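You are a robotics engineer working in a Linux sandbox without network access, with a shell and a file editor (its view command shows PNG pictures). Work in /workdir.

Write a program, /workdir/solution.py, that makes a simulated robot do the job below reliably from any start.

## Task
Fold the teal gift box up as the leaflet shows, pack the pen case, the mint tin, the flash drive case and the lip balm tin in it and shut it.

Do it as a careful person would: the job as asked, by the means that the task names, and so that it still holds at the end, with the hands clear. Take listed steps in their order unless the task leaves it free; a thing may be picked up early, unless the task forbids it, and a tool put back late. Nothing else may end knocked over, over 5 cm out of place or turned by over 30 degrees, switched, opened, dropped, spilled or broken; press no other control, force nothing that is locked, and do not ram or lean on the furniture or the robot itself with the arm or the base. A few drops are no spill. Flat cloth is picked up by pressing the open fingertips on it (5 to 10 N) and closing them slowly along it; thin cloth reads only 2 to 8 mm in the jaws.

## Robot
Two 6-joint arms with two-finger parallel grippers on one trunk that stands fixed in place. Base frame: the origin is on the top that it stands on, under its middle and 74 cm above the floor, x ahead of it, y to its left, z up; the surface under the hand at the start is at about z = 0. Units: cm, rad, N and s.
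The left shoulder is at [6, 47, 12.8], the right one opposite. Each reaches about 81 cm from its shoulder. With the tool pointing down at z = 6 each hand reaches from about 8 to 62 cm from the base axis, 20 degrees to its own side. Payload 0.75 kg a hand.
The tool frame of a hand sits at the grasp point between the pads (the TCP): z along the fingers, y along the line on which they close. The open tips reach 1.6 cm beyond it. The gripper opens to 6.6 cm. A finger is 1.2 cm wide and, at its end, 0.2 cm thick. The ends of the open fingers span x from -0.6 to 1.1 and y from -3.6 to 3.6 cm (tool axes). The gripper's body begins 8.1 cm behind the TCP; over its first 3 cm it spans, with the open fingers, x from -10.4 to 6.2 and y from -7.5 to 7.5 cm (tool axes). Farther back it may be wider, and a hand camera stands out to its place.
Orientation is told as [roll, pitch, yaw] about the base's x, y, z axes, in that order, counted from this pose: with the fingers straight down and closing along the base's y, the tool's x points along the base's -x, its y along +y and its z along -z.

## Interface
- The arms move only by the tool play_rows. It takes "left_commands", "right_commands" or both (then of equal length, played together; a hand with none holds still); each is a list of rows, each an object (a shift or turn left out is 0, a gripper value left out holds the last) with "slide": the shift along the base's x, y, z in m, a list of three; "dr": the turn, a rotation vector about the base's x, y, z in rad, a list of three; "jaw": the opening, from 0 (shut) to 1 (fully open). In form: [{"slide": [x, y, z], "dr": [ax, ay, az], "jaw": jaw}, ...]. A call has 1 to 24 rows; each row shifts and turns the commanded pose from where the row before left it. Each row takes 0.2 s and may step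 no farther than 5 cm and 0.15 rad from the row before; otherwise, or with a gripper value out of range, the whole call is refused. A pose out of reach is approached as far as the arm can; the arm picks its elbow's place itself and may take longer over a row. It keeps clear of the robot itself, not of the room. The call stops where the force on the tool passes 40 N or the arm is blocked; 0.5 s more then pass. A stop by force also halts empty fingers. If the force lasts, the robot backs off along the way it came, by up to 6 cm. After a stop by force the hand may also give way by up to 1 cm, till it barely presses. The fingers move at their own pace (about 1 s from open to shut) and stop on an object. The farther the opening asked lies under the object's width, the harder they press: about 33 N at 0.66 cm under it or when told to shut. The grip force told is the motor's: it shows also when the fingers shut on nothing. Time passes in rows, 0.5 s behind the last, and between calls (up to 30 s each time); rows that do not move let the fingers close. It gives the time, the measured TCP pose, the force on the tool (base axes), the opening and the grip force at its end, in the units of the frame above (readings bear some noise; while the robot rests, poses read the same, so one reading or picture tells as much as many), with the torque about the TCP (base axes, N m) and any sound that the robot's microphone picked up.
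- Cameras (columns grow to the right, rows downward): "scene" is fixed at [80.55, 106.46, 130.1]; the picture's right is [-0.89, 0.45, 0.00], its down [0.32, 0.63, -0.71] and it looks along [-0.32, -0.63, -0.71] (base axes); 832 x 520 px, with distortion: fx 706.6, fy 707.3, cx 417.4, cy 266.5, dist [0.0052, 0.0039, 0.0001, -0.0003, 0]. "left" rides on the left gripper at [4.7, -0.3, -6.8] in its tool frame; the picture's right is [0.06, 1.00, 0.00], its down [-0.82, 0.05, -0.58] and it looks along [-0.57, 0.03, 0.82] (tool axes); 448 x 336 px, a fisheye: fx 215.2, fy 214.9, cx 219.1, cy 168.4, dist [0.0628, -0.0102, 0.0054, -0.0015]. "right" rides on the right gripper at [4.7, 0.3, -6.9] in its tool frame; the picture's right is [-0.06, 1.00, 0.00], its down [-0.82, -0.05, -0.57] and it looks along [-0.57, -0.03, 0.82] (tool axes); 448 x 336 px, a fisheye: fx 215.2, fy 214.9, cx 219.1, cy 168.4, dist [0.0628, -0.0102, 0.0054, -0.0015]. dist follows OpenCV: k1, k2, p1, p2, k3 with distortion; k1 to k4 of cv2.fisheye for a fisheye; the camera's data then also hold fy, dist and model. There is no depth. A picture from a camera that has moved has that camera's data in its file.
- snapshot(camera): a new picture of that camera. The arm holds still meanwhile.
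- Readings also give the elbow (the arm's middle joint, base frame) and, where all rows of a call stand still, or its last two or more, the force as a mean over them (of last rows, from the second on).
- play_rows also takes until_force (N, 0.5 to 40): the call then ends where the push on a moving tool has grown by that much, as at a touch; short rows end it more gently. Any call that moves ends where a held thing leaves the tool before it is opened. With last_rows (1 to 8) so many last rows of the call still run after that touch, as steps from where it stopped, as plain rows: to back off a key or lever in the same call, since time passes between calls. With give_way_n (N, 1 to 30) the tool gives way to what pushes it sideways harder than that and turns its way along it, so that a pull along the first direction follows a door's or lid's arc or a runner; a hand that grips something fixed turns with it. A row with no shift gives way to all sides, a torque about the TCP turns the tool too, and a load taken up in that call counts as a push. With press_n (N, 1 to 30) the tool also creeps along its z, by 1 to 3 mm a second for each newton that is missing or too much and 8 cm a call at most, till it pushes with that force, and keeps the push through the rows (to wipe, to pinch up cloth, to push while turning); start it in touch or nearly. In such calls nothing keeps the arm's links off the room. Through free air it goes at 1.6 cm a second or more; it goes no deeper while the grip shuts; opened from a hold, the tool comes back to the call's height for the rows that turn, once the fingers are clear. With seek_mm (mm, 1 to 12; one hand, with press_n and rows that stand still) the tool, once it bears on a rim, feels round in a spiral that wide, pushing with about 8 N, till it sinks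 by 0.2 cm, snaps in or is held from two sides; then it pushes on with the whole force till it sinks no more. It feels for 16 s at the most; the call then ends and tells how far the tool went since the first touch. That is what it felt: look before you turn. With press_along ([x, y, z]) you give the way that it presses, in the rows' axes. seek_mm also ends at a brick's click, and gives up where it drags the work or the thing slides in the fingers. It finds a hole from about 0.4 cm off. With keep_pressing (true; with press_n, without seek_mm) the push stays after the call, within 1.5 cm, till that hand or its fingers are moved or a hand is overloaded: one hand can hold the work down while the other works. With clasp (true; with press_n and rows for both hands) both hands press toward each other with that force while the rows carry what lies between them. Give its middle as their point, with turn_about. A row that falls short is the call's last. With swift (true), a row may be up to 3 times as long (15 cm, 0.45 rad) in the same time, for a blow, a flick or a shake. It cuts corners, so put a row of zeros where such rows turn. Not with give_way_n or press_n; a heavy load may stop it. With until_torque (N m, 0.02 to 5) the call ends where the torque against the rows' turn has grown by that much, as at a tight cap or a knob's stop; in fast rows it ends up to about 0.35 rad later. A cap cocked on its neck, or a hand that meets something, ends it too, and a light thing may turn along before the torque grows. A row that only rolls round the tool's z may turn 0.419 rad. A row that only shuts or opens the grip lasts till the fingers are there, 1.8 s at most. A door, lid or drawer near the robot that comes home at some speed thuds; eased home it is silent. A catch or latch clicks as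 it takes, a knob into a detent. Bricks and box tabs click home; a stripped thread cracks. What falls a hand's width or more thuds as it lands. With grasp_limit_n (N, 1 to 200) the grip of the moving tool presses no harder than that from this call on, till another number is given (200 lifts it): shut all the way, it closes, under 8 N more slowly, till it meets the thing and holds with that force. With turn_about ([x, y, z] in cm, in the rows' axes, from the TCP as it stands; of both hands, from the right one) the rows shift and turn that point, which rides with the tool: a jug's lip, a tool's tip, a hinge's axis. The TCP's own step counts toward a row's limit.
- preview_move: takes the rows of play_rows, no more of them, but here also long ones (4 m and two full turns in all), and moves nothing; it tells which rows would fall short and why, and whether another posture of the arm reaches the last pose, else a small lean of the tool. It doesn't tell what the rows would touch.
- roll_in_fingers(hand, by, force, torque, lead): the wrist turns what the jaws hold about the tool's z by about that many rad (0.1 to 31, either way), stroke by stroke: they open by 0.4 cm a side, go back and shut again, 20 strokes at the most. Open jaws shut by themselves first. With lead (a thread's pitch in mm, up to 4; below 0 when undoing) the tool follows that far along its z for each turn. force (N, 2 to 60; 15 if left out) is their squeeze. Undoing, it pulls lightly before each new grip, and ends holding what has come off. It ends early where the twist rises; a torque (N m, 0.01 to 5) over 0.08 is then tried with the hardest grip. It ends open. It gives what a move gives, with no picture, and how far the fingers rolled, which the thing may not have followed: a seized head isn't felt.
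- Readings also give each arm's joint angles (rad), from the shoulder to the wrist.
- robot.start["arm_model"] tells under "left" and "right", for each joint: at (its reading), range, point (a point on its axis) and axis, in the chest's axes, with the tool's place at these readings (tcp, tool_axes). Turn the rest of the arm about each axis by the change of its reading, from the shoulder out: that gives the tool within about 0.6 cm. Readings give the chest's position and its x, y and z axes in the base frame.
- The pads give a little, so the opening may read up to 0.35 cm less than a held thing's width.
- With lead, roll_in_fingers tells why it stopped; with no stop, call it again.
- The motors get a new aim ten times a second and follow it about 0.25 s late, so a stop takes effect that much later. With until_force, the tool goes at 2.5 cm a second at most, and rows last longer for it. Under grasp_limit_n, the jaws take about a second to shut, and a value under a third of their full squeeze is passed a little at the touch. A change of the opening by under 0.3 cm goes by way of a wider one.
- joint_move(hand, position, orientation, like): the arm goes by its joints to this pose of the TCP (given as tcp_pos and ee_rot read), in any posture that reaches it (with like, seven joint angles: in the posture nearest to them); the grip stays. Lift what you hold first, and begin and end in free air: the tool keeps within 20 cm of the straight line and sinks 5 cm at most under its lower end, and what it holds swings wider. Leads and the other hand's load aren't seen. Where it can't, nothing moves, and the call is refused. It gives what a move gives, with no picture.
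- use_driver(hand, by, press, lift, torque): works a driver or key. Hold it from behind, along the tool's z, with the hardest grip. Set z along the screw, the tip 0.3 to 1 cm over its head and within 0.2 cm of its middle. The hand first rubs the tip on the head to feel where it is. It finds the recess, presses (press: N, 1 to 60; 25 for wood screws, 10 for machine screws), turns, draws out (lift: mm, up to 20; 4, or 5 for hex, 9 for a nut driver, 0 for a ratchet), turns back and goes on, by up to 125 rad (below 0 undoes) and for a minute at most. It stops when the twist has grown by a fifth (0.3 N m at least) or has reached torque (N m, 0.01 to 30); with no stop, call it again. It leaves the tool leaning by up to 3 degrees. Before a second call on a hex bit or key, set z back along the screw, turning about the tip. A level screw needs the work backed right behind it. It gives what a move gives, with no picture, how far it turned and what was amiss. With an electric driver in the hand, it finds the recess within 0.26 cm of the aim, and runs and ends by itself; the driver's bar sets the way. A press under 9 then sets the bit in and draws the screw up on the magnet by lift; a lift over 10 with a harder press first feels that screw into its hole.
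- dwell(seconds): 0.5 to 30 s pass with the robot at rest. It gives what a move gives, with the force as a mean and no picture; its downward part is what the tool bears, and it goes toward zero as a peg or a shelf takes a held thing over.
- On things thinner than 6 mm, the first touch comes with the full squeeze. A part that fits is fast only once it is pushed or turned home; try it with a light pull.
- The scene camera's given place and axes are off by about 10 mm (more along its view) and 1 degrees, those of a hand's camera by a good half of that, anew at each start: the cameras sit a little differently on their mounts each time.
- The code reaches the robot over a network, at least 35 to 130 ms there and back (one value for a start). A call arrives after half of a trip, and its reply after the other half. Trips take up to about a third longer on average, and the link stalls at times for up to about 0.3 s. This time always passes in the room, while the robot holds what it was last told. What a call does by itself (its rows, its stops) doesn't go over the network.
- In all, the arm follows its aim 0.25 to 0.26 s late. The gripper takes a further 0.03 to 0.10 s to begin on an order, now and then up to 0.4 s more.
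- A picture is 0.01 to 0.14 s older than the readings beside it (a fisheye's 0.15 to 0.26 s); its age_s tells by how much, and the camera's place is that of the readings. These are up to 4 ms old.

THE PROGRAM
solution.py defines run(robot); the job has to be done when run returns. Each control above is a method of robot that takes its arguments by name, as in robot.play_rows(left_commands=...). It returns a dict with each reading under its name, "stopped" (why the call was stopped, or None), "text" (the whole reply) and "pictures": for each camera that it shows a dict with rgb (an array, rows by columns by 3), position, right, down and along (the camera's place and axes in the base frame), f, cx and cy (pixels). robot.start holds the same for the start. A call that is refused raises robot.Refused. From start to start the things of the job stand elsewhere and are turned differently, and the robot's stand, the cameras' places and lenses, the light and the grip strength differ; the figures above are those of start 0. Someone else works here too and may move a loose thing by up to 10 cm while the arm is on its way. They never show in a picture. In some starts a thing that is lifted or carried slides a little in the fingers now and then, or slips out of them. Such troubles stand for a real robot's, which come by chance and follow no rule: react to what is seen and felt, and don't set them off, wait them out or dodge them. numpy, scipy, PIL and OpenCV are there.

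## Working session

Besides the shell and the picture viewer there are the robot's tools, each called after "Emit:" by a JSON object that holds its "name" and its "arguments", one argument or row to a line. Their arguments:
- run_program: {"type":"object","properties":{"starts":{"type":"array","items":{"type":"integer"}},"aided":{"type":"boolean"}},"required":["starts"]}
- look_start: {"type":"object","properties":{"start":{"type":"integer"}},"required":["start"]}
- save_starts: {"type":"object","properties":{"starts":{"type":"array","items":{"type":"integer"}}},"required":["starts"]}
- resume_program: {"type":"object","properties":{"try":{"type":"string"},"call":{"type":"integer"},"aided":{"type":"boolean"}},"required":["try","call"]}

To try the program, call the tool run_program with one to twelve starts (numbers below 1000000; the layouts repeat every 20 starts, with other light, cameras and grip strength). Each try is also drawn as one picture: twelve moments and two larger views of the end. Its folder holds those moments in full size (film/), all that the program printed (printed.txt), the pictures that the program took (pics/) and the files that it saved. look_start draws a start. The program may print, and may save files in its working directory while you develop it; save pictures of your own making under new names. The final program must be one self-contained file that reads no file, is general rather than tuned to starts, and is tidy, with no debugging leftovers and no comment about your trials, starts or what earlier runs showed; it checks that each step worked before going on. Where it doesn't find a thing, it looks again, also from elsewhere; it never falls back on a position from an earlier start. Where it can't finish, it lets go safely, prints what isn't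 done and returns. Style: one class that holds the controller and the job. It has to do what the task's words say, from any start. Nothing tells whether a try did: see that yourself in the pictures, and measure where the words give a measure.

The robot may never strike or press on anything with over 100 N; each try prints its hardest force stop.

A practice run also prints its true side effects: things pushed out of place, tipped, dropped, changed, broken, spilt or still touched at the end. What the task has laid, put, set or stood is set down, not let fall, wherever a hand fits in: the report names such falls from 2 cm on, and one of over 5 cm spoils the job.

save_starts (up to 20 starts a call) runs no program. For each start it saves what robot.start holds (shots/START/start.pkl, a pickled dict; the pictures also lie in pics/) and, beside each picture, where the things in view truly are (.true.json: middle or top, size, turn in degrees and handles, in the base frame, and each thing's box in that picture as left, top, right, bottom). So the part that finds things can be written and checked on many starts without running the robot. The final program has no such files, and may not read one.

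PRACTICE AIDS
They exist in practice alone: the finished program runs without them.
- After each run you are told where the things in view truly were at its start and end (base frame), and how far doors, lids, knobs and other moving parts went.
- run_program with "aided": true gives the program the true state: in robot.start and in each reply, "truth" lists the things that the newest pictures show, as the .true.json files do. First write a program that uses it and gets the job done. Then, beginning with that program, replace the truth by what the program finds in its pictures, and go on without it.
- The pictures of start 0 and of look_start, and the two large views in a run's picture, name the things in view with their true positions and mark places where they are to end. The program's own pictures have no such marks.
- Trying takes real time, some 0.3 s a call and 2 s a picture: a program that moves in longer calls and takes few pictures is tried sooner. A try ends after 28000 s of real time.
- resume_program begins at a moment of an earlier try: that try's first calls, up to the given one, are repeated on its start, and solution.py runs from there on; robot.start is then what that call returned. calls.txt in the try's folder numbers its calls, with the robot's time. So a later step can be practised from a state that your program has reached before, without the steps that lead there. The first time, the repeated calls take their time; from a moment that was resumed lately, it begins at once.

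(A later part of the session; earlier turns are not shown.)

Emit:
{"name": "run_program", "arguments": {
  "starts": [6,0],
  "aided": true
}}

```text
start 6: the program ran to its end; ended at 182 s after 97 calls; force stops 0; side effects: none; picture: runs/027_start6/film.png
truly, at the start (base frame, cm): teal gift box middle [20.0, -17.0, 0.2], turned 90.0 degrees; pen case middle [23.3, 23.2, 1.4], turned -73.0 degrees; teal gift box inside top [19.8, -17.0, 0.3], turned 90.0 degrees; mint tin middle [14.9, 25.2, 1.3], turned -73.0 degrees; flash drive case middle [17.4, 16.9, 1.4], turned -73.0 degrees; lip balm tin middle [8.8, 18.8, 1.4], turned -73.0 degrees; teal gift box right front ear middle [29.7, -5.0, 0.2], turned to -0.0 degrees (shut 90.0, open 0.0); teal gift box inner wall middle [34.8, -17.0, 0.2], turned to 0.0 degrees (shut 90.0, open 0.0); teal gift box wall top middle [32.2, -17.0, 0.2], turned to -0.0 degrees (shut 90.0, open 0.0); teal gift box front wall middle [29.5, -17.0, 0.2], turned to -0.0 degrees (shut 90.0, open 0.0); teal gift box right side middle [20.0, -5.0, 0.2], turned to 0.0 degrees (shut 90.0, open 0.0); gift tray middle [15.7, 20.9, 0.6], turned -73.0 degrees; teal gift box right back ear middle [10.5, -5.0, 0.2], turned to 0.0 degrees (shut 90.0, open 0.0); teal gift box left front ear middle [29.7, -29.0, 0.2], turned to -0.0 degrees (shut 90.0, open 0.0); teal gift box back wall middle [10.4, -17.0, 0.2], turned to -0.0 degrees (shut 90.0, open 0.0); teal gift box left side middle [20.0, -29.0, 0.2], turned to 0.0 degrees (shut 90.0, open 0.0)
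truly, at the end (base frame, cm): teal gift box middle [19.6, -16.6, 0.2], turned 90.0 degrees; pen case middle [23.3, 23.2, 1.4], turned -73.0 degrees; teal gift box inside top [19.5, -16.6, 0.3], turned 90.0 degrees; mint tin middle [14.9, 25.2, 1.3], turned -73.0 degrees; flash drive case middle [17.4, 16.9, 1.4], turned -73.0 degrees; lip balm tin middle [8.8, 18.8, 1.4], turned -73.0 degrees; teal gift box right front ear middle [27.1, -8.9, 3.3], turned to 77.3 degrees (shut 90.0, open 0.0); teal gift box left side middle [19.6, -27.1, 2.4], turned to 69.4 degrees (shut 90.0, open 0.0); teal gift box front wall middle [29.2, -16.7, 0.2], turned to 0.1 degrees (shut 90.0, open 0.0); teal gift box right side middle [19.7, -6.2, 2.4], turned to 71.4 degrees (shut 90.0, open 0.0); teal gift box wall top middle [31.8, -16.7, 0.2], turned to -0.0 degrees (shut 90.0, open 0.0); teal gift box left front ear middle [29.3, -27.1, 2.4], turned to -0.0 degrees (shut 90.0, open 0.0); teal gift box inner wall middle [34.5, -16.7, 0.2], turned to -0.0 degrees (shut 90.0, open 0.0); teal gift box left back ear middle [10.1, -27.0, 2.3], turned to 0.0 degrees (shut 90.0, open 0.0); teal gift box right back ear middle [12.3, -8.6, 3.2], turned to 78.2 degrees (shut 90.0, open 0.0); teal gift box back wall middle [10.1, -16.5, 0.2], turned to 0.0 degrees (shut 90.0, open 0.0)
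truly, parts that move: teal gift box right front ear turns from 90 (shut) to 0 (open) degrees: -0 at the start, -0 to 143.1 on the way, 77.3 at the end; teal gift box inner wall turns from 90 (shut) to 0 (open) degrees: 0 at the start, 0 to 0 on the way, -0 at the end; teal gift box wall top turns from 90 (shut) to 0 (open) degrees: -0 at the start, -0 to -0 on the way, -0 at the end; teal gift box front wall turns from 90 (shut) to 0 (open) degrees: -0 at the start, -0 to 0.1 on the way, 0.1 at the end; teal gift box right side turns from 90 (shut) to 0 (open) degrees: 0 at the start, 0 to 123.4 on the way, 71.4 at the end; teal gift box right back ear turns from 90 (shut) to 0 (open) degrees: 0 at the start, 0 to 144.3 on the way, 78.2 at the end; teal gift box left front ear turns from 90 (shut) to 0 (open) degrees: -0 at the start, -0 to -0 on the way, -0 at the end; teal gift box back wall turns from 90 (shut) to 0 (open) degrees: -0 at the start, -0 to 0.1 on the way, 0 at the end

start 0: the program ran to its end; ended at 251 s after 133 calls; force stops 0; side effects: gift box is still touched; picture: runs/027_start0/film.png
truly, at the start (base frame, cm): teal gift box middle [30.0, -12.0, 0.2], turned 90.0 degrees; pen case middle [23.4, 33.9, 1.4], turned -22.0 degrees; teal gift box inside top [29.8, -12.0, 0.3], turned 90.0 degrees; mint tin middle [16.7, 28.5, 1.3], turned -22.0 degrees; flash drive case middle [24.7, 25.4, 1.4], turned -22.0 degrees; lip balm tin middle [17.9, 19.8, 1.4], turned -22.0 degrees; teal gift box left front ear middle [39.7, -24.0, 0.2], turned to -0.0 degrees (shut 90.0, open 0.0); teal gift box left side middle [30.0, -24.0, 0.2], turned to 0.0 degrees (shut 90.0, open 0.0); teal gift box left back ear middle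 [20.5, -24.0, 0.2], turned to 0.0 degrees (shut 90.0, open 0.0); gift tray middle [20.5, 26.5, 0.6], turned -22.0 degrees; teal gift box front wall middle [39.5, -12.0, 0.2], turned to -0.0 degrees (shut 90.0, open 0.0); teal gift box wall top middle [42.2, -12.0, 0.2], turned to -0.0 degrees (shut 90.0, open 0.0); teal gift box inner wall middle [44.8, -12.0, 0.2], turned to 0.0 degrees (shut 90.0, open 0.0); teal gift box left lid wing middle [11.1, -23.0, 0.2], turned to 0.0 degrees (shut 90.0, open 0.0); teal gift box back wall middle [20.4, -12.0, 0.2], turned to -0.0 degrees (shut 90.0, open 0.0)
truly, at the end (base frame, cm): teal gift box middle [28.1, -9.3, 0.2], turned 79.0 degrees; pen case middle [23.4, 33.9, 1.4], turned -22.0 degrees; teal gift box inside top [28.0, -9.3, 0.3], turned 79.0 degrees; mint tin middle [16.7, 28.5, 1.3], turned -22.0 degrees; flash drive case middle [24.7, 25.4, 1.4], turned -22.0 degrees; lip balm tin middle [17.9, 19.8, 1.4], turned -22.0 degrees; teal gift box inner wall middle [42.7, -12.1, 0.8], turned to -0.5 degrees (shut 90.0, open 0.0); teal gift box wall top middle [40.1, -11.6, 0.3], turned to 12.1 degrees (shut 90.0, open 0.0); teal gift box back wall middle [18.8, -7.5, 0.2], turned to 0.1 degrees (shut 90.0, open 0.0); teal gift box front wall middle [37.5, -11.1, 0.2], turned to 0.6 degrees (shut 90.0, open 0.0); teal gift box right back ear middle [22.4, -0.1, 3.2], turned to 79.2 degrees (shut 90.0, open 0.0); teal gift box right side middle [30.1, 0.9, 2.4], turned to 71.0 degrees (shut 90.0, open 0.0); teal gift box right front ear middle [36.8, -3.1, 3.3], turned to 78.5 degrees (shut 90.0, open 0.0); teal gift box left front ear middle [35.7, -21.4, 2.4], turned to 0.3 degrees (shut 90.0, open 0.0); teal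 gift box left side middle [26.2, -19.6, 2.4], turned to 69.9 degrees (shut 90.0, open 0.0); teal gift box left back ear middle [16.9, -17.8, 2.4], turned to 0.4 degrees (shut 90.0, open 0.0)
truly, parts that move: teal gift box left front ear turns from 90 (shut) to 0 (open) degrees: -0 at the start, -0 to 4.5 on the way, 0.3 at the end; teal gift box left side turns from 90 (shut) to 0 (open) degrees: 0 at the start, 0 to 121.9 on the way, 69.9 at the end; teal gift box left back ear turns from 90 (shut) to 0 (open) degrees: 0 at the start, 0 to 1.4 on the way, 0.4 at the end; teal gift box front wall turns from 90 (shut) to 0 (open) degrees: -0 at the start, -0.9 to 2.2 on the way, 0.6 at the end; teal gift box wall top turns from 90 (shut) to 0 (open) degrees: -0 at the start, -0.4 to 33.2 on the way, 12.1 at the end; teal gift box inner wall turns from 90 (shut) to 0 (open) degrees: 0 at the start, -0.5 to 14.8 on the way, -0.5 at the end; teal gift box left lid wing turns from 90 (shut) to 0 (open) degrees: 0 at the start, 0 to 0 on the way, 0 at the end; teal gift box back wall turns from 90 (shut) to 0 (open) degrees: -0 at the start, -0 to 1.3 on the way, 0.1 at the end
```

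```bash
cd /workdir && ./L 2 | grep -v " touch . e"
```

```text
## runs/027_start0
0 ===== find_blank 0.0
1 find_blank  box[30.0, -12.0, 0.2, 90.0, 0]
8 look r  220/234 d [-2.75 -1.38 -0.14] 
10 look l  245/254 d [-0.45 -0.09 -0.  ] 
13 look r  211/244 d [-0.13 -0.   -0.02] 
15 look l  188/201 d [0.02 0.08 0.01] 
15 ===== side_near 17.1
19 touch left 0.13 [ 1.9 -3.1  8. ]
20 side_near l e[-0.  0. -0.] F[  8 -16  22] 
23 look r  115/126 d [-0.05 -0.05  0.06] 
26 touch right 0.15 [-0.7 -1.7 16.1]
29 arc [ 0.9 -0.2 -3.2] 0.01 box[29.9, -11.8, 0.2, 90.0, 0]
33 look r  110/122 d [ 0.05 -0.23  0.07] s-=1~2(0)
36 touch right 0.1 [0.9 0.3 7.4]
39 arc [ -3.5 -12.8  -0.7] 2.6 s-=36
41 lift  s-=12 box[29.9, -11.6, 0.2, 90.0, 0]
43 look r  108/122 d [-0.02 -0.09  0.05] s-=12~2(12)
46 arc [ 0.1 -6.3 -2.6] 3.45 s-=52
47 bend  s-=120
48 wait s-=122
49 bend  s-=70
51 look r  124/146 d [ 0.05  0.04 -0.03] s-=71~2(70)
51 ===== side_far 86.1
52 side_far  box[29.8, -11.2, 0.2, 90.0, 0]
56 touch right 0.11 [-0.6 -1.2  8.6]
57 side_far r e[-0. -0. -0.] F[ 7  8 20] 
60 look l  124/125 d [ 0.05 -0.52  0.12] 
63 touch left 0.13 [0.1 0.1 7.4]
66 arc [-4.2 16.3  2.4] 2.36 s+=36 box[29.7, -11.5, 0.2, 91.0, 0]
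68 lift  s+=12
70 look l  97/99 d [0.22 0.2  0.07] s+=13~2(12)
71 bend l e[ 0.2 -0.4  0.6] F[ 2 -2  4] 
73 arc [-1.2  7.7  0.9] 3.87 s+=65 box[29.7, -11.6, 0.2, 90.0, 0]
74 bend l e[ 0.   0.5 -0.1] F[-6 14  0] s+=121
75 wait s+=123
76 bend  s+=71
78 look l  115/126 d [-0.07  0.04 -0.04] s+=72~2(71)
78 ===== ears_far 142.9
80 ear l e[-0.4 -0.1  0.2] F[-3  1  4] s+=92 be+=149
81 wait be+=150
82 ear  s+=71 be+=81
84 ear l e[0.4 0.  0.2] F[  8 -10   0] s+=83 fe+=145
85 wait 
86 ear l e[-0.   0.1 -0.5] F[-1  1 -4] s+=71 fe+=79
86 ===== ears_near 164.0
87 ears_near  box[29.5, -11.8, 0.2, 90.0, 0]
89 look r  178/185 d [0.45 0.07 0.  ] fe+=79~8(79) be+=81~2(81)
90 pin l e[-0.1 -0.2  0.6] F[ 1 -3  6] s+=92 be+=79 box[29.6, -10.5, 0.2, 89.0, 0]
93 touch left 1.2 [-0.1 -5.  10.1]
94 ears_near l e[-0.1  0.1 -0.1] F[  5 -13  20] back=1 box[29.6, -10.4, 0.3, 89.0, 1]
96 ear  s-=94 be-=1 back=0 s+=71 be+=79 box[29.7, -8.9, 0.2, 89.0, 0]
97 wait 
98 ear  s-=70
101 ear r e[ 1.  -0.6  0.1] F[14  2  0] fe-=4 s-=94 box[28.7, -9.2, 0.2, 83.0, 0]
102 wait 
103 ear  fe-=0 s-=70
104 ears_near r e[-0.  -0.  -0.5] F[2 3 1] 
106 look r BAD 60/157 d [ 0.41 -0.62 -0.19] fe+=82~2(79) fe-=75~12(0) be-=75~12(0)
106 look r  125/155 d [ 2.33 -1.3   0.04] fe+=80~2(79) fe-=75~12(0) be-=75~12(0)
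106 ===== front_up 208.1
109 look r  78/103 d [-0.12  0.02 -0.08] fe-=75~12(0) be-=75~12(0)
114 touch right -0.08 [ 3.5  2.2 11.9]
117 arc [ 1.5  2.7 -1.4] 0.04 box[28.4, -9.3, 0.2, 81.0, 0]
121 look r  83/102 d [0.27 0.47 0.01] top=1~4(1) inner=1~4(1) fe-=75~12(0) be-=75~12(0)
123 touch right 0.0 [-3.6 -3.2  4.3]
126 arc [12.9  3.1  1.1] 1.17 be-=0 front=2 top=33 inner=15 box[28.1, -9.3, 0.2, 79.0, 0]
128 lift  front=1 top=12 inner=-0
130 look r  84/104 d [0.34 0.63 0.  ] top=7~4(12) inner=5~4(-0) fe-=75~12(0) be-=75~12(0)
130 ===== end 250.7
## runs/027_start6
0 ===== find_blank 0.0
1 find_blank  box[20.0, -17.0, 0.2, 90.0, 0]
8 look r  197/213 d [0.57 2.02 0.99] 
10 look l  228/247 d [0.38 0.57 1.05] 
13 look r  174/202 d [-0.18  0.02 -0.21] 
15 look l  169/181 d [-0.02  0.1  -0.17] 
15 ===== side_near 18.7
20 touch left 0.16 [-1.   4.9  5.5]
21 side_near l e[-0.   0.1 -0. ] F[  5 -17  20] 
24 look r  95/107 d [-0.04  0.04  0.06] 
27 touch right 0.13 [ 0.4  1.2 12.7]
30 arc [-0.1 -0.4 -3.6] 0.44 s-=2 box[19.9, -16.8, 0.2, 90.0, 0]
34 look r  86/100 d [-0.01 -0.2   0.06] s-=2~2(2)
38 touch right 0.06 [ 0.8  0.  12.4]
41 arc [ 1.  -8.4 -1.6] 2.7 s-=51
43 lift  s-=22
45 look r  85/98 d [ 0.16 -0.12  0.02] s-=23~2(22)
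48 arc [-2.  -4.7 -6.5] 3.36 s-=59 box[19.9, -16.6, 0.2, 90.0, 0]
49 bend r e[-0.1 -0.4 -0.1] F[-4 -7  2] s-=119
50 wait s-=121
51 bend  s-=70
53 look r  107/114 d [-0.    0.03 -0.04] s-=71~2(70)
53 ===== side_far 93.7
54 side_far  box[19.7, -16.2, 0.2, 90.0, 0]
59 touch right -0.04 [-1.2 -2.4 13.8]
60 side_far r e[ 0. -0. -0.] F[ 2  5 23] 
63 look l  118/126 d [ 0.13 -0.69  0.08] 
68 touch left 0.09 [-0.5  2.2 10.4]
71 arc [-1.7  4.7 -1.8] 1.59 s+=6
75 look l  106/112 d [-0.08  0.08  0.06] s+=7~2(6)
78 arc [-2.6 12.4 -0.5] 3.42 s+=71
79 bend l e[ 0.   0.3 -0.2] F[-3 14  0] s+=122
80 wait s+=123
81 bend  s+=71
83 look l  115/123 d [ 0.    0.02 -0.01] s+=72~2(71)
83 ===== ears_far 154.4
85 ear  s+=93 be+=144
86 wait 
87 ear  s+=71 be+=78
89 ear l e[ 0.4 -0.   0.3] F[  5 -10   0] fe+=142 s+=84
90 wait fe+=143
91 ear  fe+=77 s+=72
91 ===== ears_near 175.5
92 ears_near  box[19.6, -16.6, 0.2, 90.0, 0]
94 look r  84/85 d [ 0.2   0.28 -0.04] fe+=75~12(77) be+=75~12(78)
94 TROUBLE the left hand cannot reach its place
```

```bash
cd /workdir; ls; cat src/a_head.py
```

```text
L
__pycache__
boxm.py
cam.py
crop.py
ctl.py
dev.py
harness.py
kin.py
mont.py
off.py
ops.py
pics
runs
shots
solution.py
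src
start0
t1.py
t2.py
t3.py
t4.py
t5.py
t6.py
t7.py
t8.py
t9.py
v
"""Fold the teal gift box, pack the four items in it and shut it.

Work is planned in the box's frame: u runs toward the front wall, v to its left,
z up, in cm; angles are in degrees unless they are joint angles.
"""
from types import SimpleNamespace

import cv2
import numpy as np
from scipy.optimize import least_squares
from scipy.spatial.transform import Rotation

X, Y, Z = np.eye(3)
DOWN = np.diag([-1.0, 1.0, -1.0])  # tool axes at zero roll, pitch and yaw

# Arm: the joints that move, and how they yield to gravity, friction and load.
JOINTS = [0, 1, 3, 4, 5, 6]
STIFFNESS = np.array([150, 300, 300, 40, 70, 20.0])  # N m / rad
FRICTION = np.radians([0.16, 0.42, 0.35, 0.13, 0.22, 0.15])
LOAD_FRICTION = np.radians([0, 0.078, 0, 0, 0, 0])  # per N m of gravity
SAG = np.radians([0, 0.165, 0.085, 0.7, 0.2, 0])  # per N m of gravity
# Unknown errors of an arm: joint offsets, base shift, base tilt, tool tilt, flex.
ARM_SIGMA = np.r_[np.radians([1.2, 1.5, 1.5, 4, 2, 4]), 0.7, 0.7, 0.3,
                  np.radians([0.3, 0.3, 0.35, 0.35, 0.1, 0.15])]
TIP = np.array([0.35, 0.0, 1.6])  # between the fingertips, tool axes

# The blank. Panel: parent, point on its hinge, hinge axis, outline when flat.
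CARD = 0.3


def mirror(outline):
    return [(u, -v) for u, v in outline][::-1]


def both(half):
    return half + mirror(half)


PANELS = {
    "base": (None, (0, 0), (1, 0), both([(7.15, 9.65), (-7.15, 9.65)])),
    "front": ("base", (7.15, 0), (0, -1), both([(11.85, 9.65), (7.15, 9.65)])),
    "top": ("front", (11.85, 0), (0, -1), both([(12.5, 9.3), (11.85, 9.3)])),
    "inner": ("top", (12.5, 0), (0, -1), both(
        [(16.95, 3.65), (17.25, 3.8), (17.25, 6.9), (16.95, 7.05), (16.95, 9.0), (12.5, 9.25)])),
    "back": ("base", (-7.15, 0), (0, 1), both([(-7.15, 9.65), (-11.9, 9.65)])),
    "lid": ("back", (-11.9, 0), (0, 1), both([(-11.9, 9.25), (-25.2, 9.25)])),
    "flap": ("lid", (-25.2, 0), (0, 1), both([(-25.2, 8.6), (-29.0, 7.5)])),
}
for _s, _n, _m in ((1, "+", list), (-1, "-", mirror)):
    PANELS["side" + _n] = ("base", (0, 9.65 * _s), (_s, 0), _m(
        [(6.85, 9.65), (6.85, 14.35), (-6.95, 14.35), (-6.95, 9.65)]))
    PANELS["front ear" + _n] = ("side" + _n, (6.85, 0), (0, -1), _m(
        [(12.75, 9.95), (12.75, 13.1), (10.8, 14.15), (6.85, 14.15), (6.85, 9.95)]))
    PANELS["back ear" + _n] = ("side" + _n, (-6.95, 0), (0, 1), _m(
        [(-6.95, 9.95), (-6.95, 14.15), (-10.3, 14.15), (-12.25, 13.3), (-12.25, 9.95)]))
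    PANELS["wing" + _n] = ("lid", (0, 9.25 * _s), (_s, 0), _m(
        [(-12.3, 9.25), (-12.8, 10.2), (-14.2, 11.6), (-16.5, 12.9), (-22.9, 12.9), (-24.3, 9.25)]))
NAMES = list(PANELS)
SLOT = [(6.15, 3.55), (6.15, 7.15), (6.7, 7.15), (6.7, 3.55)]


class Trouble(Exception):
    """A step could not be done."""


# ---------------------------------------------------------------- geometry

def turn(vector):
    return cv2.Rodrigues(np.array(vector, float))[0]


def about(axis, degrees):
    return turn(axis * np.radians(degrees))


def turn_of(matrix):
    return Rotation.from_matrix(matrix).as_rotvec()


def heading(degrees):
    return about(Z, degrees)[:, 0]


def leaning(toward, tilt, spin=0):
    """Tool axes with the hand leaning to a heading; at no spin the -y finger is the lower."""
    return about(Z, toward + 90) @ about(X, tilt) @ about(Z, spin) @ DOWN


def forward(arm, q):
    """Tool place, axes, Jacobian and gravity torques at joint angles q."""
    R, t, axes, points = np.eye(3), np.zeros(3), np.zeros((6, 3)), np.zeros((6, 3))
    for i in range(6):
        axes[i], points[i] = R @ arm.axes[i], R @ arm.points[i] + t
        R = R @ turn(arm.axes[i] * (q[i] - arm.at[i]))
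        t = points[i] - R @ arm.points[i]
    p, R = R @ arm.tcp + t, R @ arm.tool
    J = np.vstack([np.cross(axes, p - points).T, axes.T])
    weight = np.zeros(6)
    for mass, centre, n in ((0.8, points[1:3].mean(0), 2), (0.6, points[[2, 4]].mean(0), 3),
                            (0.3, points[4], 4), (0.9, points[4] + 9 * R[:, 2], 6)):
        d = centre - points[:n]
        weight[:n] += 0.098 * mass * (d[:, 0] * axes[:n, 1] - d[:, 1] * axes[:n, 0])
    return p, R, J, weight


def actual(arm, q, error):
    """Where the tool truly is when the joints read q."""
    flex = np.r_[0, error[13:15], 0, 0, 0] * forward(arm, q)[3]
    p, R, J, _ = forward(arm, q + error[:6] + flex)
    base, tilt = turn([*error[9:11], 0]), turn([*error[11:13], 0])
    p = base @ (p - arm.points[1]) + arm.points[1] + error[6:9]
    return p + base @ R @ (TIP - tilt @ TIP), base @ R @ tilt, J


def inverse(model, p, R, q):
    """Joint angles near q that bring a model's tool to a pose, and the miss in cm."""
    q = np.array(q, float)
    for _ in range(60):
        at, axes, J = model(q)[:3]
        miss = np.r_[p - at, 20 * turn_of(R @ axes.T)]
        if np.linalg.norm(miss) < 2e-3:
            break
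        J = np.vstack([J[:3], 20 * J[3:]])
        step = J.T @ np.linalg.solve(J @ J.T + 0.3 * np.eye(6), miss)
        q += step * min(1, 0.4 / abs(step).max())
    return q, np.linalg.norm(miss)


def panel_frames(angles):
    """Each panel's turn and shift from the flat blank, in the box's frame."""
    frames = {"base": (np.eye(3), np.zeros(3))}
    for name in NAMES[1:]:
        parent, point, axis, _ = PANELS[name]
        R, p = about(np.array([*axis, 0.0]), angles[name]), np.array([*point, CARD / 2])
        above, shift = frames[parent]
        frames[name] = (above @ R, above @ (p - R @ p) + shift)
    return frames


def within(outline, points):
    a = np.array(outline, float)
    b, x, y = np.roll(a, -1, 0), points[:, :1], points[:, 1:2]
    crossing = (b[:, 0] - a[:, 0]) * (y - a[:, 1]) / (b[:, 1] - a[:, 1] + 1e-12) + a[:, 0]
    return (((a[:, 1] > y) != (b[:, 1] > y)) & (x < crossing)).sum(1) % 2 == 1


def first_panel(frames, eye, points):
    """How far along the rays from the eye through the points card is met (1 is the point)."""
    best = np.full(len(points), np.inf)
    for name, (R, t) in frames.items():
        start, ray = (eye - t) @ R, (points - eye) @ R
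        s = (CARD / 2 - start[2]) / (ray[:, 2] + 1e-12)
        hit = (s > 0) & (s < best) & within(PANELS[name][3], start + s[:, None] * ray)
        best[hit] = s[hit]
    return best


def edge_samples():
    """Points along every panel's outline: place, outward way, panel, whether on a cut edge."""
    rows = []
    for index, name in enumerate(NAMES):
        for ring in [PANELS[name][3]] + ([SLOT, mirror(SLOT)] if name == "base" else []):
            for a, b in zip(np.array(ring, float), np.roll(ring, -1, 0)):
                length = np.linalg.norm(b - a)
                count = int(length / 0.4) if length > 0.9 else 0
                rows += [[*(a + (b - a) * (k + 0.5) / count), CARD / 2,
                          (b - a)[1] / length, (a - b)[0] / length, 0, index] for k in range(count)]
    rows = np.array(rows)
    place, out, panel = rows[:, :3], rows[:, 3:6], rows[:, 6].astype(int)
    joined = sum(within(PANELS[n][3], place + 0.1 * out) & (panel != i) for i, n in enumerate(NAMES))
    return place, out, panel, joined == 0


def carried_by(name, hinge):
    return name is not None and (name == hinge or carried_by(PANELS[name][0], hinge))


EDGE, EDGE_OUT, EDGE_PANEL, EDGE_CUT = edge_samples()
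CARRIES = np.array([[carried_by(name, hinge) for hinge in NAMES] for name in NAMES])


# ---------------------------------------------------------------- pictures

def camera_axes(camera):
    return np.array([camera["right"], camera["down"], camera["along"]], float)


def carried(camera, R, shift):
    """The camera after its frame is turned and shifted."""
    right, down, along = camera_axes(camera) @ R.T
    return dict(camera, position=R @ camera["position"] + shift, right=right, down=down, along=along)


def project(camera, points):
    q, k = (points - np.array(camera["position"])) @ camera_axes(camera).T, camera["dist"]
    if camera["model"] == "fisheye":
        r = np.hypot(q[..., 0], q[..., 1]) + 1e-9
        a = np.arctan2(r, q[..., 2])
        scale = a * np.polyval([k[3], k[2], k[1], k[0], 1], np.minimum(a * a, 3)) / r
    else:
        depth = np.maximum(q[..., 2], 1e-3)
        r2 = np.minimum((q[..., 0] ** 2 + q[..., 1] ** 2) / depth ** 2, 2)
        scale = (1 + r2 * (k[0] + r2 * k[1])) / depth
    return q[..., :2] * scale[..., None] * [camera["f"], camera["fy"]] + [camera["cx"], camera["cy"]]


def sample(image, pixels):
    """Image values at any array of pixel places; zero outside the image."""
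    flat = np.clip(pixels.reshape(-1, 2), -9, 9999).astype(np.float32)
    padded = np.pad(flat, ((0, 1024 - len(flat) % 1024), (0, 0))).reshape(-1, 1024, 2)
    values = cv2.remap(image, padded, None, cv2.INTER_LINEAR, borderValue=0)
    return values.reshape(-1, *image.shape[2:])[:len(flat)].reshape(pixels.shape[:-1] + image.shape[2:])


def across(camera, points, along, outward):
    """Pixels of points on edges, and the unit pixel ways across those edges, pointing outward."""
    pixels = project(camera, points)
    way = (project(camera, points + 0.02 * along) - pixels)[:, ::-1] * [1, -1]
    way *= np.sign((way * (project(camera, points + 0.02 * outward) - pixels)).sum(1))[:, None]
    return pixels, way / (np.linalg.norm(way, axis=1)[:, None] + 1e-12)


def colour_maps(rgb):
    """Teal strength, teal purity, and where the view is free of the robot's black parts."""
    image = cv2.GaussianBlur(rgb.astype(np.float32), (0, 0), 0.6)
    strength = image[..., 1:].mean(2) - image[..., 0]
    purity = strength / (image.mean(2) + 25)
    dark = ((image.max(2) < 0.45 * np.percentile(image.max(2), 90)) & (purity < 0.25)).astype(np.uint8)
    solid = cv2.dilate(cv2.morphologyEx(dark, cv2.MORPH_OPEN, np.ones((8, 8))), np.ones((5, 5)))
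    return strength, purity, (1 - solid).astype(np.float32)


def finger_edges(opening):
    """Points on the fingers' outlines as the hand's camera sees them, in tool axes."""
    front, back = np.array([0.836, opening / 2 + 0.317, 1.6]), np.array([-0.136, opening / 2, 1.6])
    lines = ((front, np.array([0.2, 0.417, -1]), np.linspace(0.3, 2.5, 10), [1, 0, 0.3]),
             (back, np.array([-0.37, 0.104, -1]), np.linspace(0.3, 5, 12), [0, -1, 0]),
             (back, 0.972 * X, np.linspace(0.2, 0.8, 5), [0, -1, 0]))
    rows = np.array([np.array([start + t * way, way, out]) * [1, side, 1]
                     for side in (-1, 1) for start, way, ts, out in lines for t in ts])
    return rows[:, 0], rows[:, 1], rows[:, 2]


def mount_from_fingers(camera, opening):
    """The hand camera's true place in tool axes, from where it shows the fingers."""
    def nudged(x):
        R = turn(x[3:])
        return carried(camera, R, camera["position"] - R @ camera["position"] + x[:3])

    value = camera["rgb"].astype(np.float32).max(2)
    points, along, outward = finger_edges(opening)
    soft, way = np.log(cv2.GaussianBlur(value, (0, 0), 1.5) + 20), across(camera, points, along, outward)[1]
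    x = np.zeros(6)
    for span, step, gap in ((2.4, 0.2, 4), (0.2, 0.05, 2)):
        line = np.arange(-span, span + 0.01, step)
        shifts = np.stack(np.meshgrid(line, line, line), -1).reshape(-1, 3) + x[:3]
        pixels = project(camera, points - shifts[:, None])
        contrast = sample(soft, pixels + gap * way) - sample(soft, pixels - gap * way)
        x[:3] = shifts[np.minimum(contrast, 0.8).mean(1).argmax()]
    sharp = cv2.GaussianBlur(value, (0, 0), 0.6)
    for reach in (6, 4, 3):
        pixels, way = across(nudged(x), points, along, outward)
        steps = np.arange(-reach, reach + 0.01, 0.25)
        profile = sample(sharp, pixels[:, None] + way[:, None] * steps[:, None])
        rise = profile[:, 4:] - profile[:, :-4]
        target, seen = (pixels * way).sum(1) + steps[2:-2][rise.argmax(1)], rise.max(1) > 12
        fit = least_squares(
            lambda y: np.r_[55 * y[3:], ((project(nudged(y), points) * way).sum(1) - target)[seen]],
            x, loss="soft_l1", f_scale=0.5)
        x = fit.x
    return nudged(x), np.mean(abs(fit.fun[3:]) < 1) * seen.mean() if seen.any() else 0


def visible_edges(camera, angles):
    """Where teal should end in a picture: points, pixels, ways across, and sample numbers."""
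    frames = panel_frames(angles)
    R = np.array([frames[n][0] for n in NAMES])[EDGE_PANEL]
    middle = np.einsum("nij,nj->ni", R, EDGE) + np.array([frames[n][1] for n in NAMES])[EDGE_PANEL]
    out, normal, eye = np.einsum("nij,nj->ni", R, EDGE_OUT), R[:, :, 2], camera["position"]
    sight = middle - eye
    distance = np.linalg.norm(sight, axis=1)
    sight /= distance[:, None]
    along, facing = np.cross(normal, out), (normal * sight).sum(1)
    beyond = np.cross(along, sight)
    beyond *= (np.sign((beyond * out).sum(1)) / np.linalg.norm(beyond, axis=1))[:, None]
    points = middle + CARD / 2 * np.where(EDGE_CUT[:, None], -np.sign(facing)[:, None] * normal, beyond)
    strip = EDGE_CUT & (-(out * sight).sum(1) * CARD * camera["f"] / distance > 1.5)
    ahead = first_panel(frames, eye, points + 0.25 * beyond)
    clear = (np.isinf(ahead) | (strip & (ahead > 1 - 0.5 / distance)) | (EDGE_PANEL == 0) & EDGE_CUT
             & (ahead > 1 - 0.5 / distance)) & (first_panel(frames, eye, points) > 1 - 0.5 / distance)
    pixels, way = across(camera, points, along, beyond)
    size = np.array(camera["rgb"].shape[1::-1])
    keep = np.nonzero(clear & (abs(facing) > 0.08) & ((pixels > 4) & (pixels < size - 5)).all(1))[0]
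    return points[keep], pixels[keep], way[keep], keep, frames


def teal_ends(maps, pixels, way, reach):
    """How far along each way the teal really ends, and whether it was found within reach."""
    steps = np.arange(-reach - 2, reach + 2.01, 0.5)
    line = pixels[:, None] + way[:, None] * steps[:, None]
    strength, purity, free = (sample(m, line) for m in maps)
    drop = strength[:, 3:-5] - strength[:, 5:-3]
    ends = (purity[:, :-8] > 0.25) & (purity[:, 6:-2] < 0.7 * purity[:, :-8]) & (free[:, 8:] > 0.9)
    score = np.where(ends, drop, 0) * np.exp(-0.5 * (steps[4:-4] / reach) ** 2)
    rows, best = np.arange(len(pixels)), score.argmax(1)
    found = (score[rows, best] > 4) & (best > 0) & (best < drop.shape[1] - 1)
    a, b, c = (drop[rows, np.clip(best + k, 0, drop.shape[1] - 1)] for k in (-1, 0, 1))
    fine = np.clip(0.5 * (a - c) / np.minimum(a - 2 * b + c, -1e-6), -1, 1)
    return steps[4:-4][best] + 0.5 * fine, found


def fit_box(camera, pivot, angles, prior):
    """Fit the camera's pose (shift, turn about the pivot) and the hinges' angles to a picture.

    Gives the change of those values, their covariance, and for each panel how many of its
    edge points were in view and how many of those matched.
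    """
    maps, information = colour_maps(camera["rgb"]), np.linalg.inv(prior)
    x, covariance = np.zeros(len(prior)), prior
    for reach in (32, 22, 15, 10, 6, 4, 3, 2.5):
        R = turn(x[3:6])
        view = carried(camera, R, pivot - R @ pivot + x[:3])
        bent = {name: angles[name] + change for name, change in zip(NAMES, x[6:])}
        points, pixels, way, index, frames = visible_edges(view, bent)
        slope = np.stack([((project(view, points + 0.01 * e) - pixels) * way).sum(1) for e in np.eye(3)], 1) * 100
        J = np.hstack([-slope, -np.cross(points - pivot - x[:3], slope), np.zeros((len(points), len(NAMES)))])
        for k, name in enumerate(NAMES[1:], 1):
            (axes, shift), (_, point, axis, _) = frames[name], PANELS[name]
            swing = np.cross(axes @ [*axis, 0], points - axes @ [*point, CARD / 2] - shift)
            J[:, 6 + k] = np.radians((swing * slope).sum(1)) * CARRIES[EDGE_PANEL[index], k]
        offset, found = teal_ends(maps, pixels, way, reach)
        step, noise = np.zeros(len(x)), max(reach / 3, 1.0)
        for _ in range(4):
            weight = found / (1 + (2 * (offset - J @ step) / noise) ** 2) / noise ** 2
            covariance = np.linalg.inv(J.T @ (J * weight[:, None]) + information)
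            step = covariance @ (J.T @ (weight * offset) - information @ x)
        x = x + step
    in_view = (sample(maps[2], pixels + 2 * way) > 0.9) & (sample(maps[2], pixels - 2 * way) > 0.9)
    matched = found & (abs(offset - J @ step) < 1.2)
    counts = [np.bincount(EDGE_PANEL[index][m], minlength=len(NAMES)) for m in (in_view | matched, matched)]
    return x, covariance, counts[0], counts[1]


def search_box(camera, angles, guess, spans):
    """The box's place and heading near a guess that best explain the teal in a picture."""
    _, purity, free = colour_maps(camera["rgb"])
    evidence = cv2.GaussianBlur(np.where(purity > 0.25, 1, -free).astype(np.float32), (0, 0), 1.5)
    frames = panel_frames(angles)
    card = np.array([frames[NAMES[k]][0] @ p + frames[NAMES[k]][1]
                     for p, k in zip((EDGE - 0.9 * EDGE_OUT)[::7], EDGE_PANEL[::7])])
    around = np.array([frames[NAMES[k]][0] @ p + frames[NAMES[k]][1]
                       for p, k in zip((EDGE + 1.5 * EDGE_OUT)[::4], EDGE_PANEL[::4])])
    eye = (camera["position"] - [*guess[:2], 0]) @ about(Z, guess[2])
    around = around[np.isinf(first_panel(frames, eye, around))]
    points, sign = np.vstack([card, around]), np.r_[np.ones(len(card)), -np.ones(len(around))]
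    best = (-np.inf, guess)
    for (span, sweep), step, swing in ((spans, 2, 8), ((2, 8), 0.5, 2)):
        line, (x, y, yaw) = np.arange(-span, span + 0.01, step), best[1]
        places = np.stack(np.meshgrid(x + line, y + line, 0), -1).reshape(-1, 1, 3)
        for h in yaw + np.arange(-sweep, sweep + 0.01, swing):
            score = sample(evidence, project(camera, places + points @ about(Z, h).T)) @ sign / len(sign)
            if score.max() > best[0]:
                best = (score.max(), np.array([*places[score.argmax(), 0, :2], h]))
    return best
```

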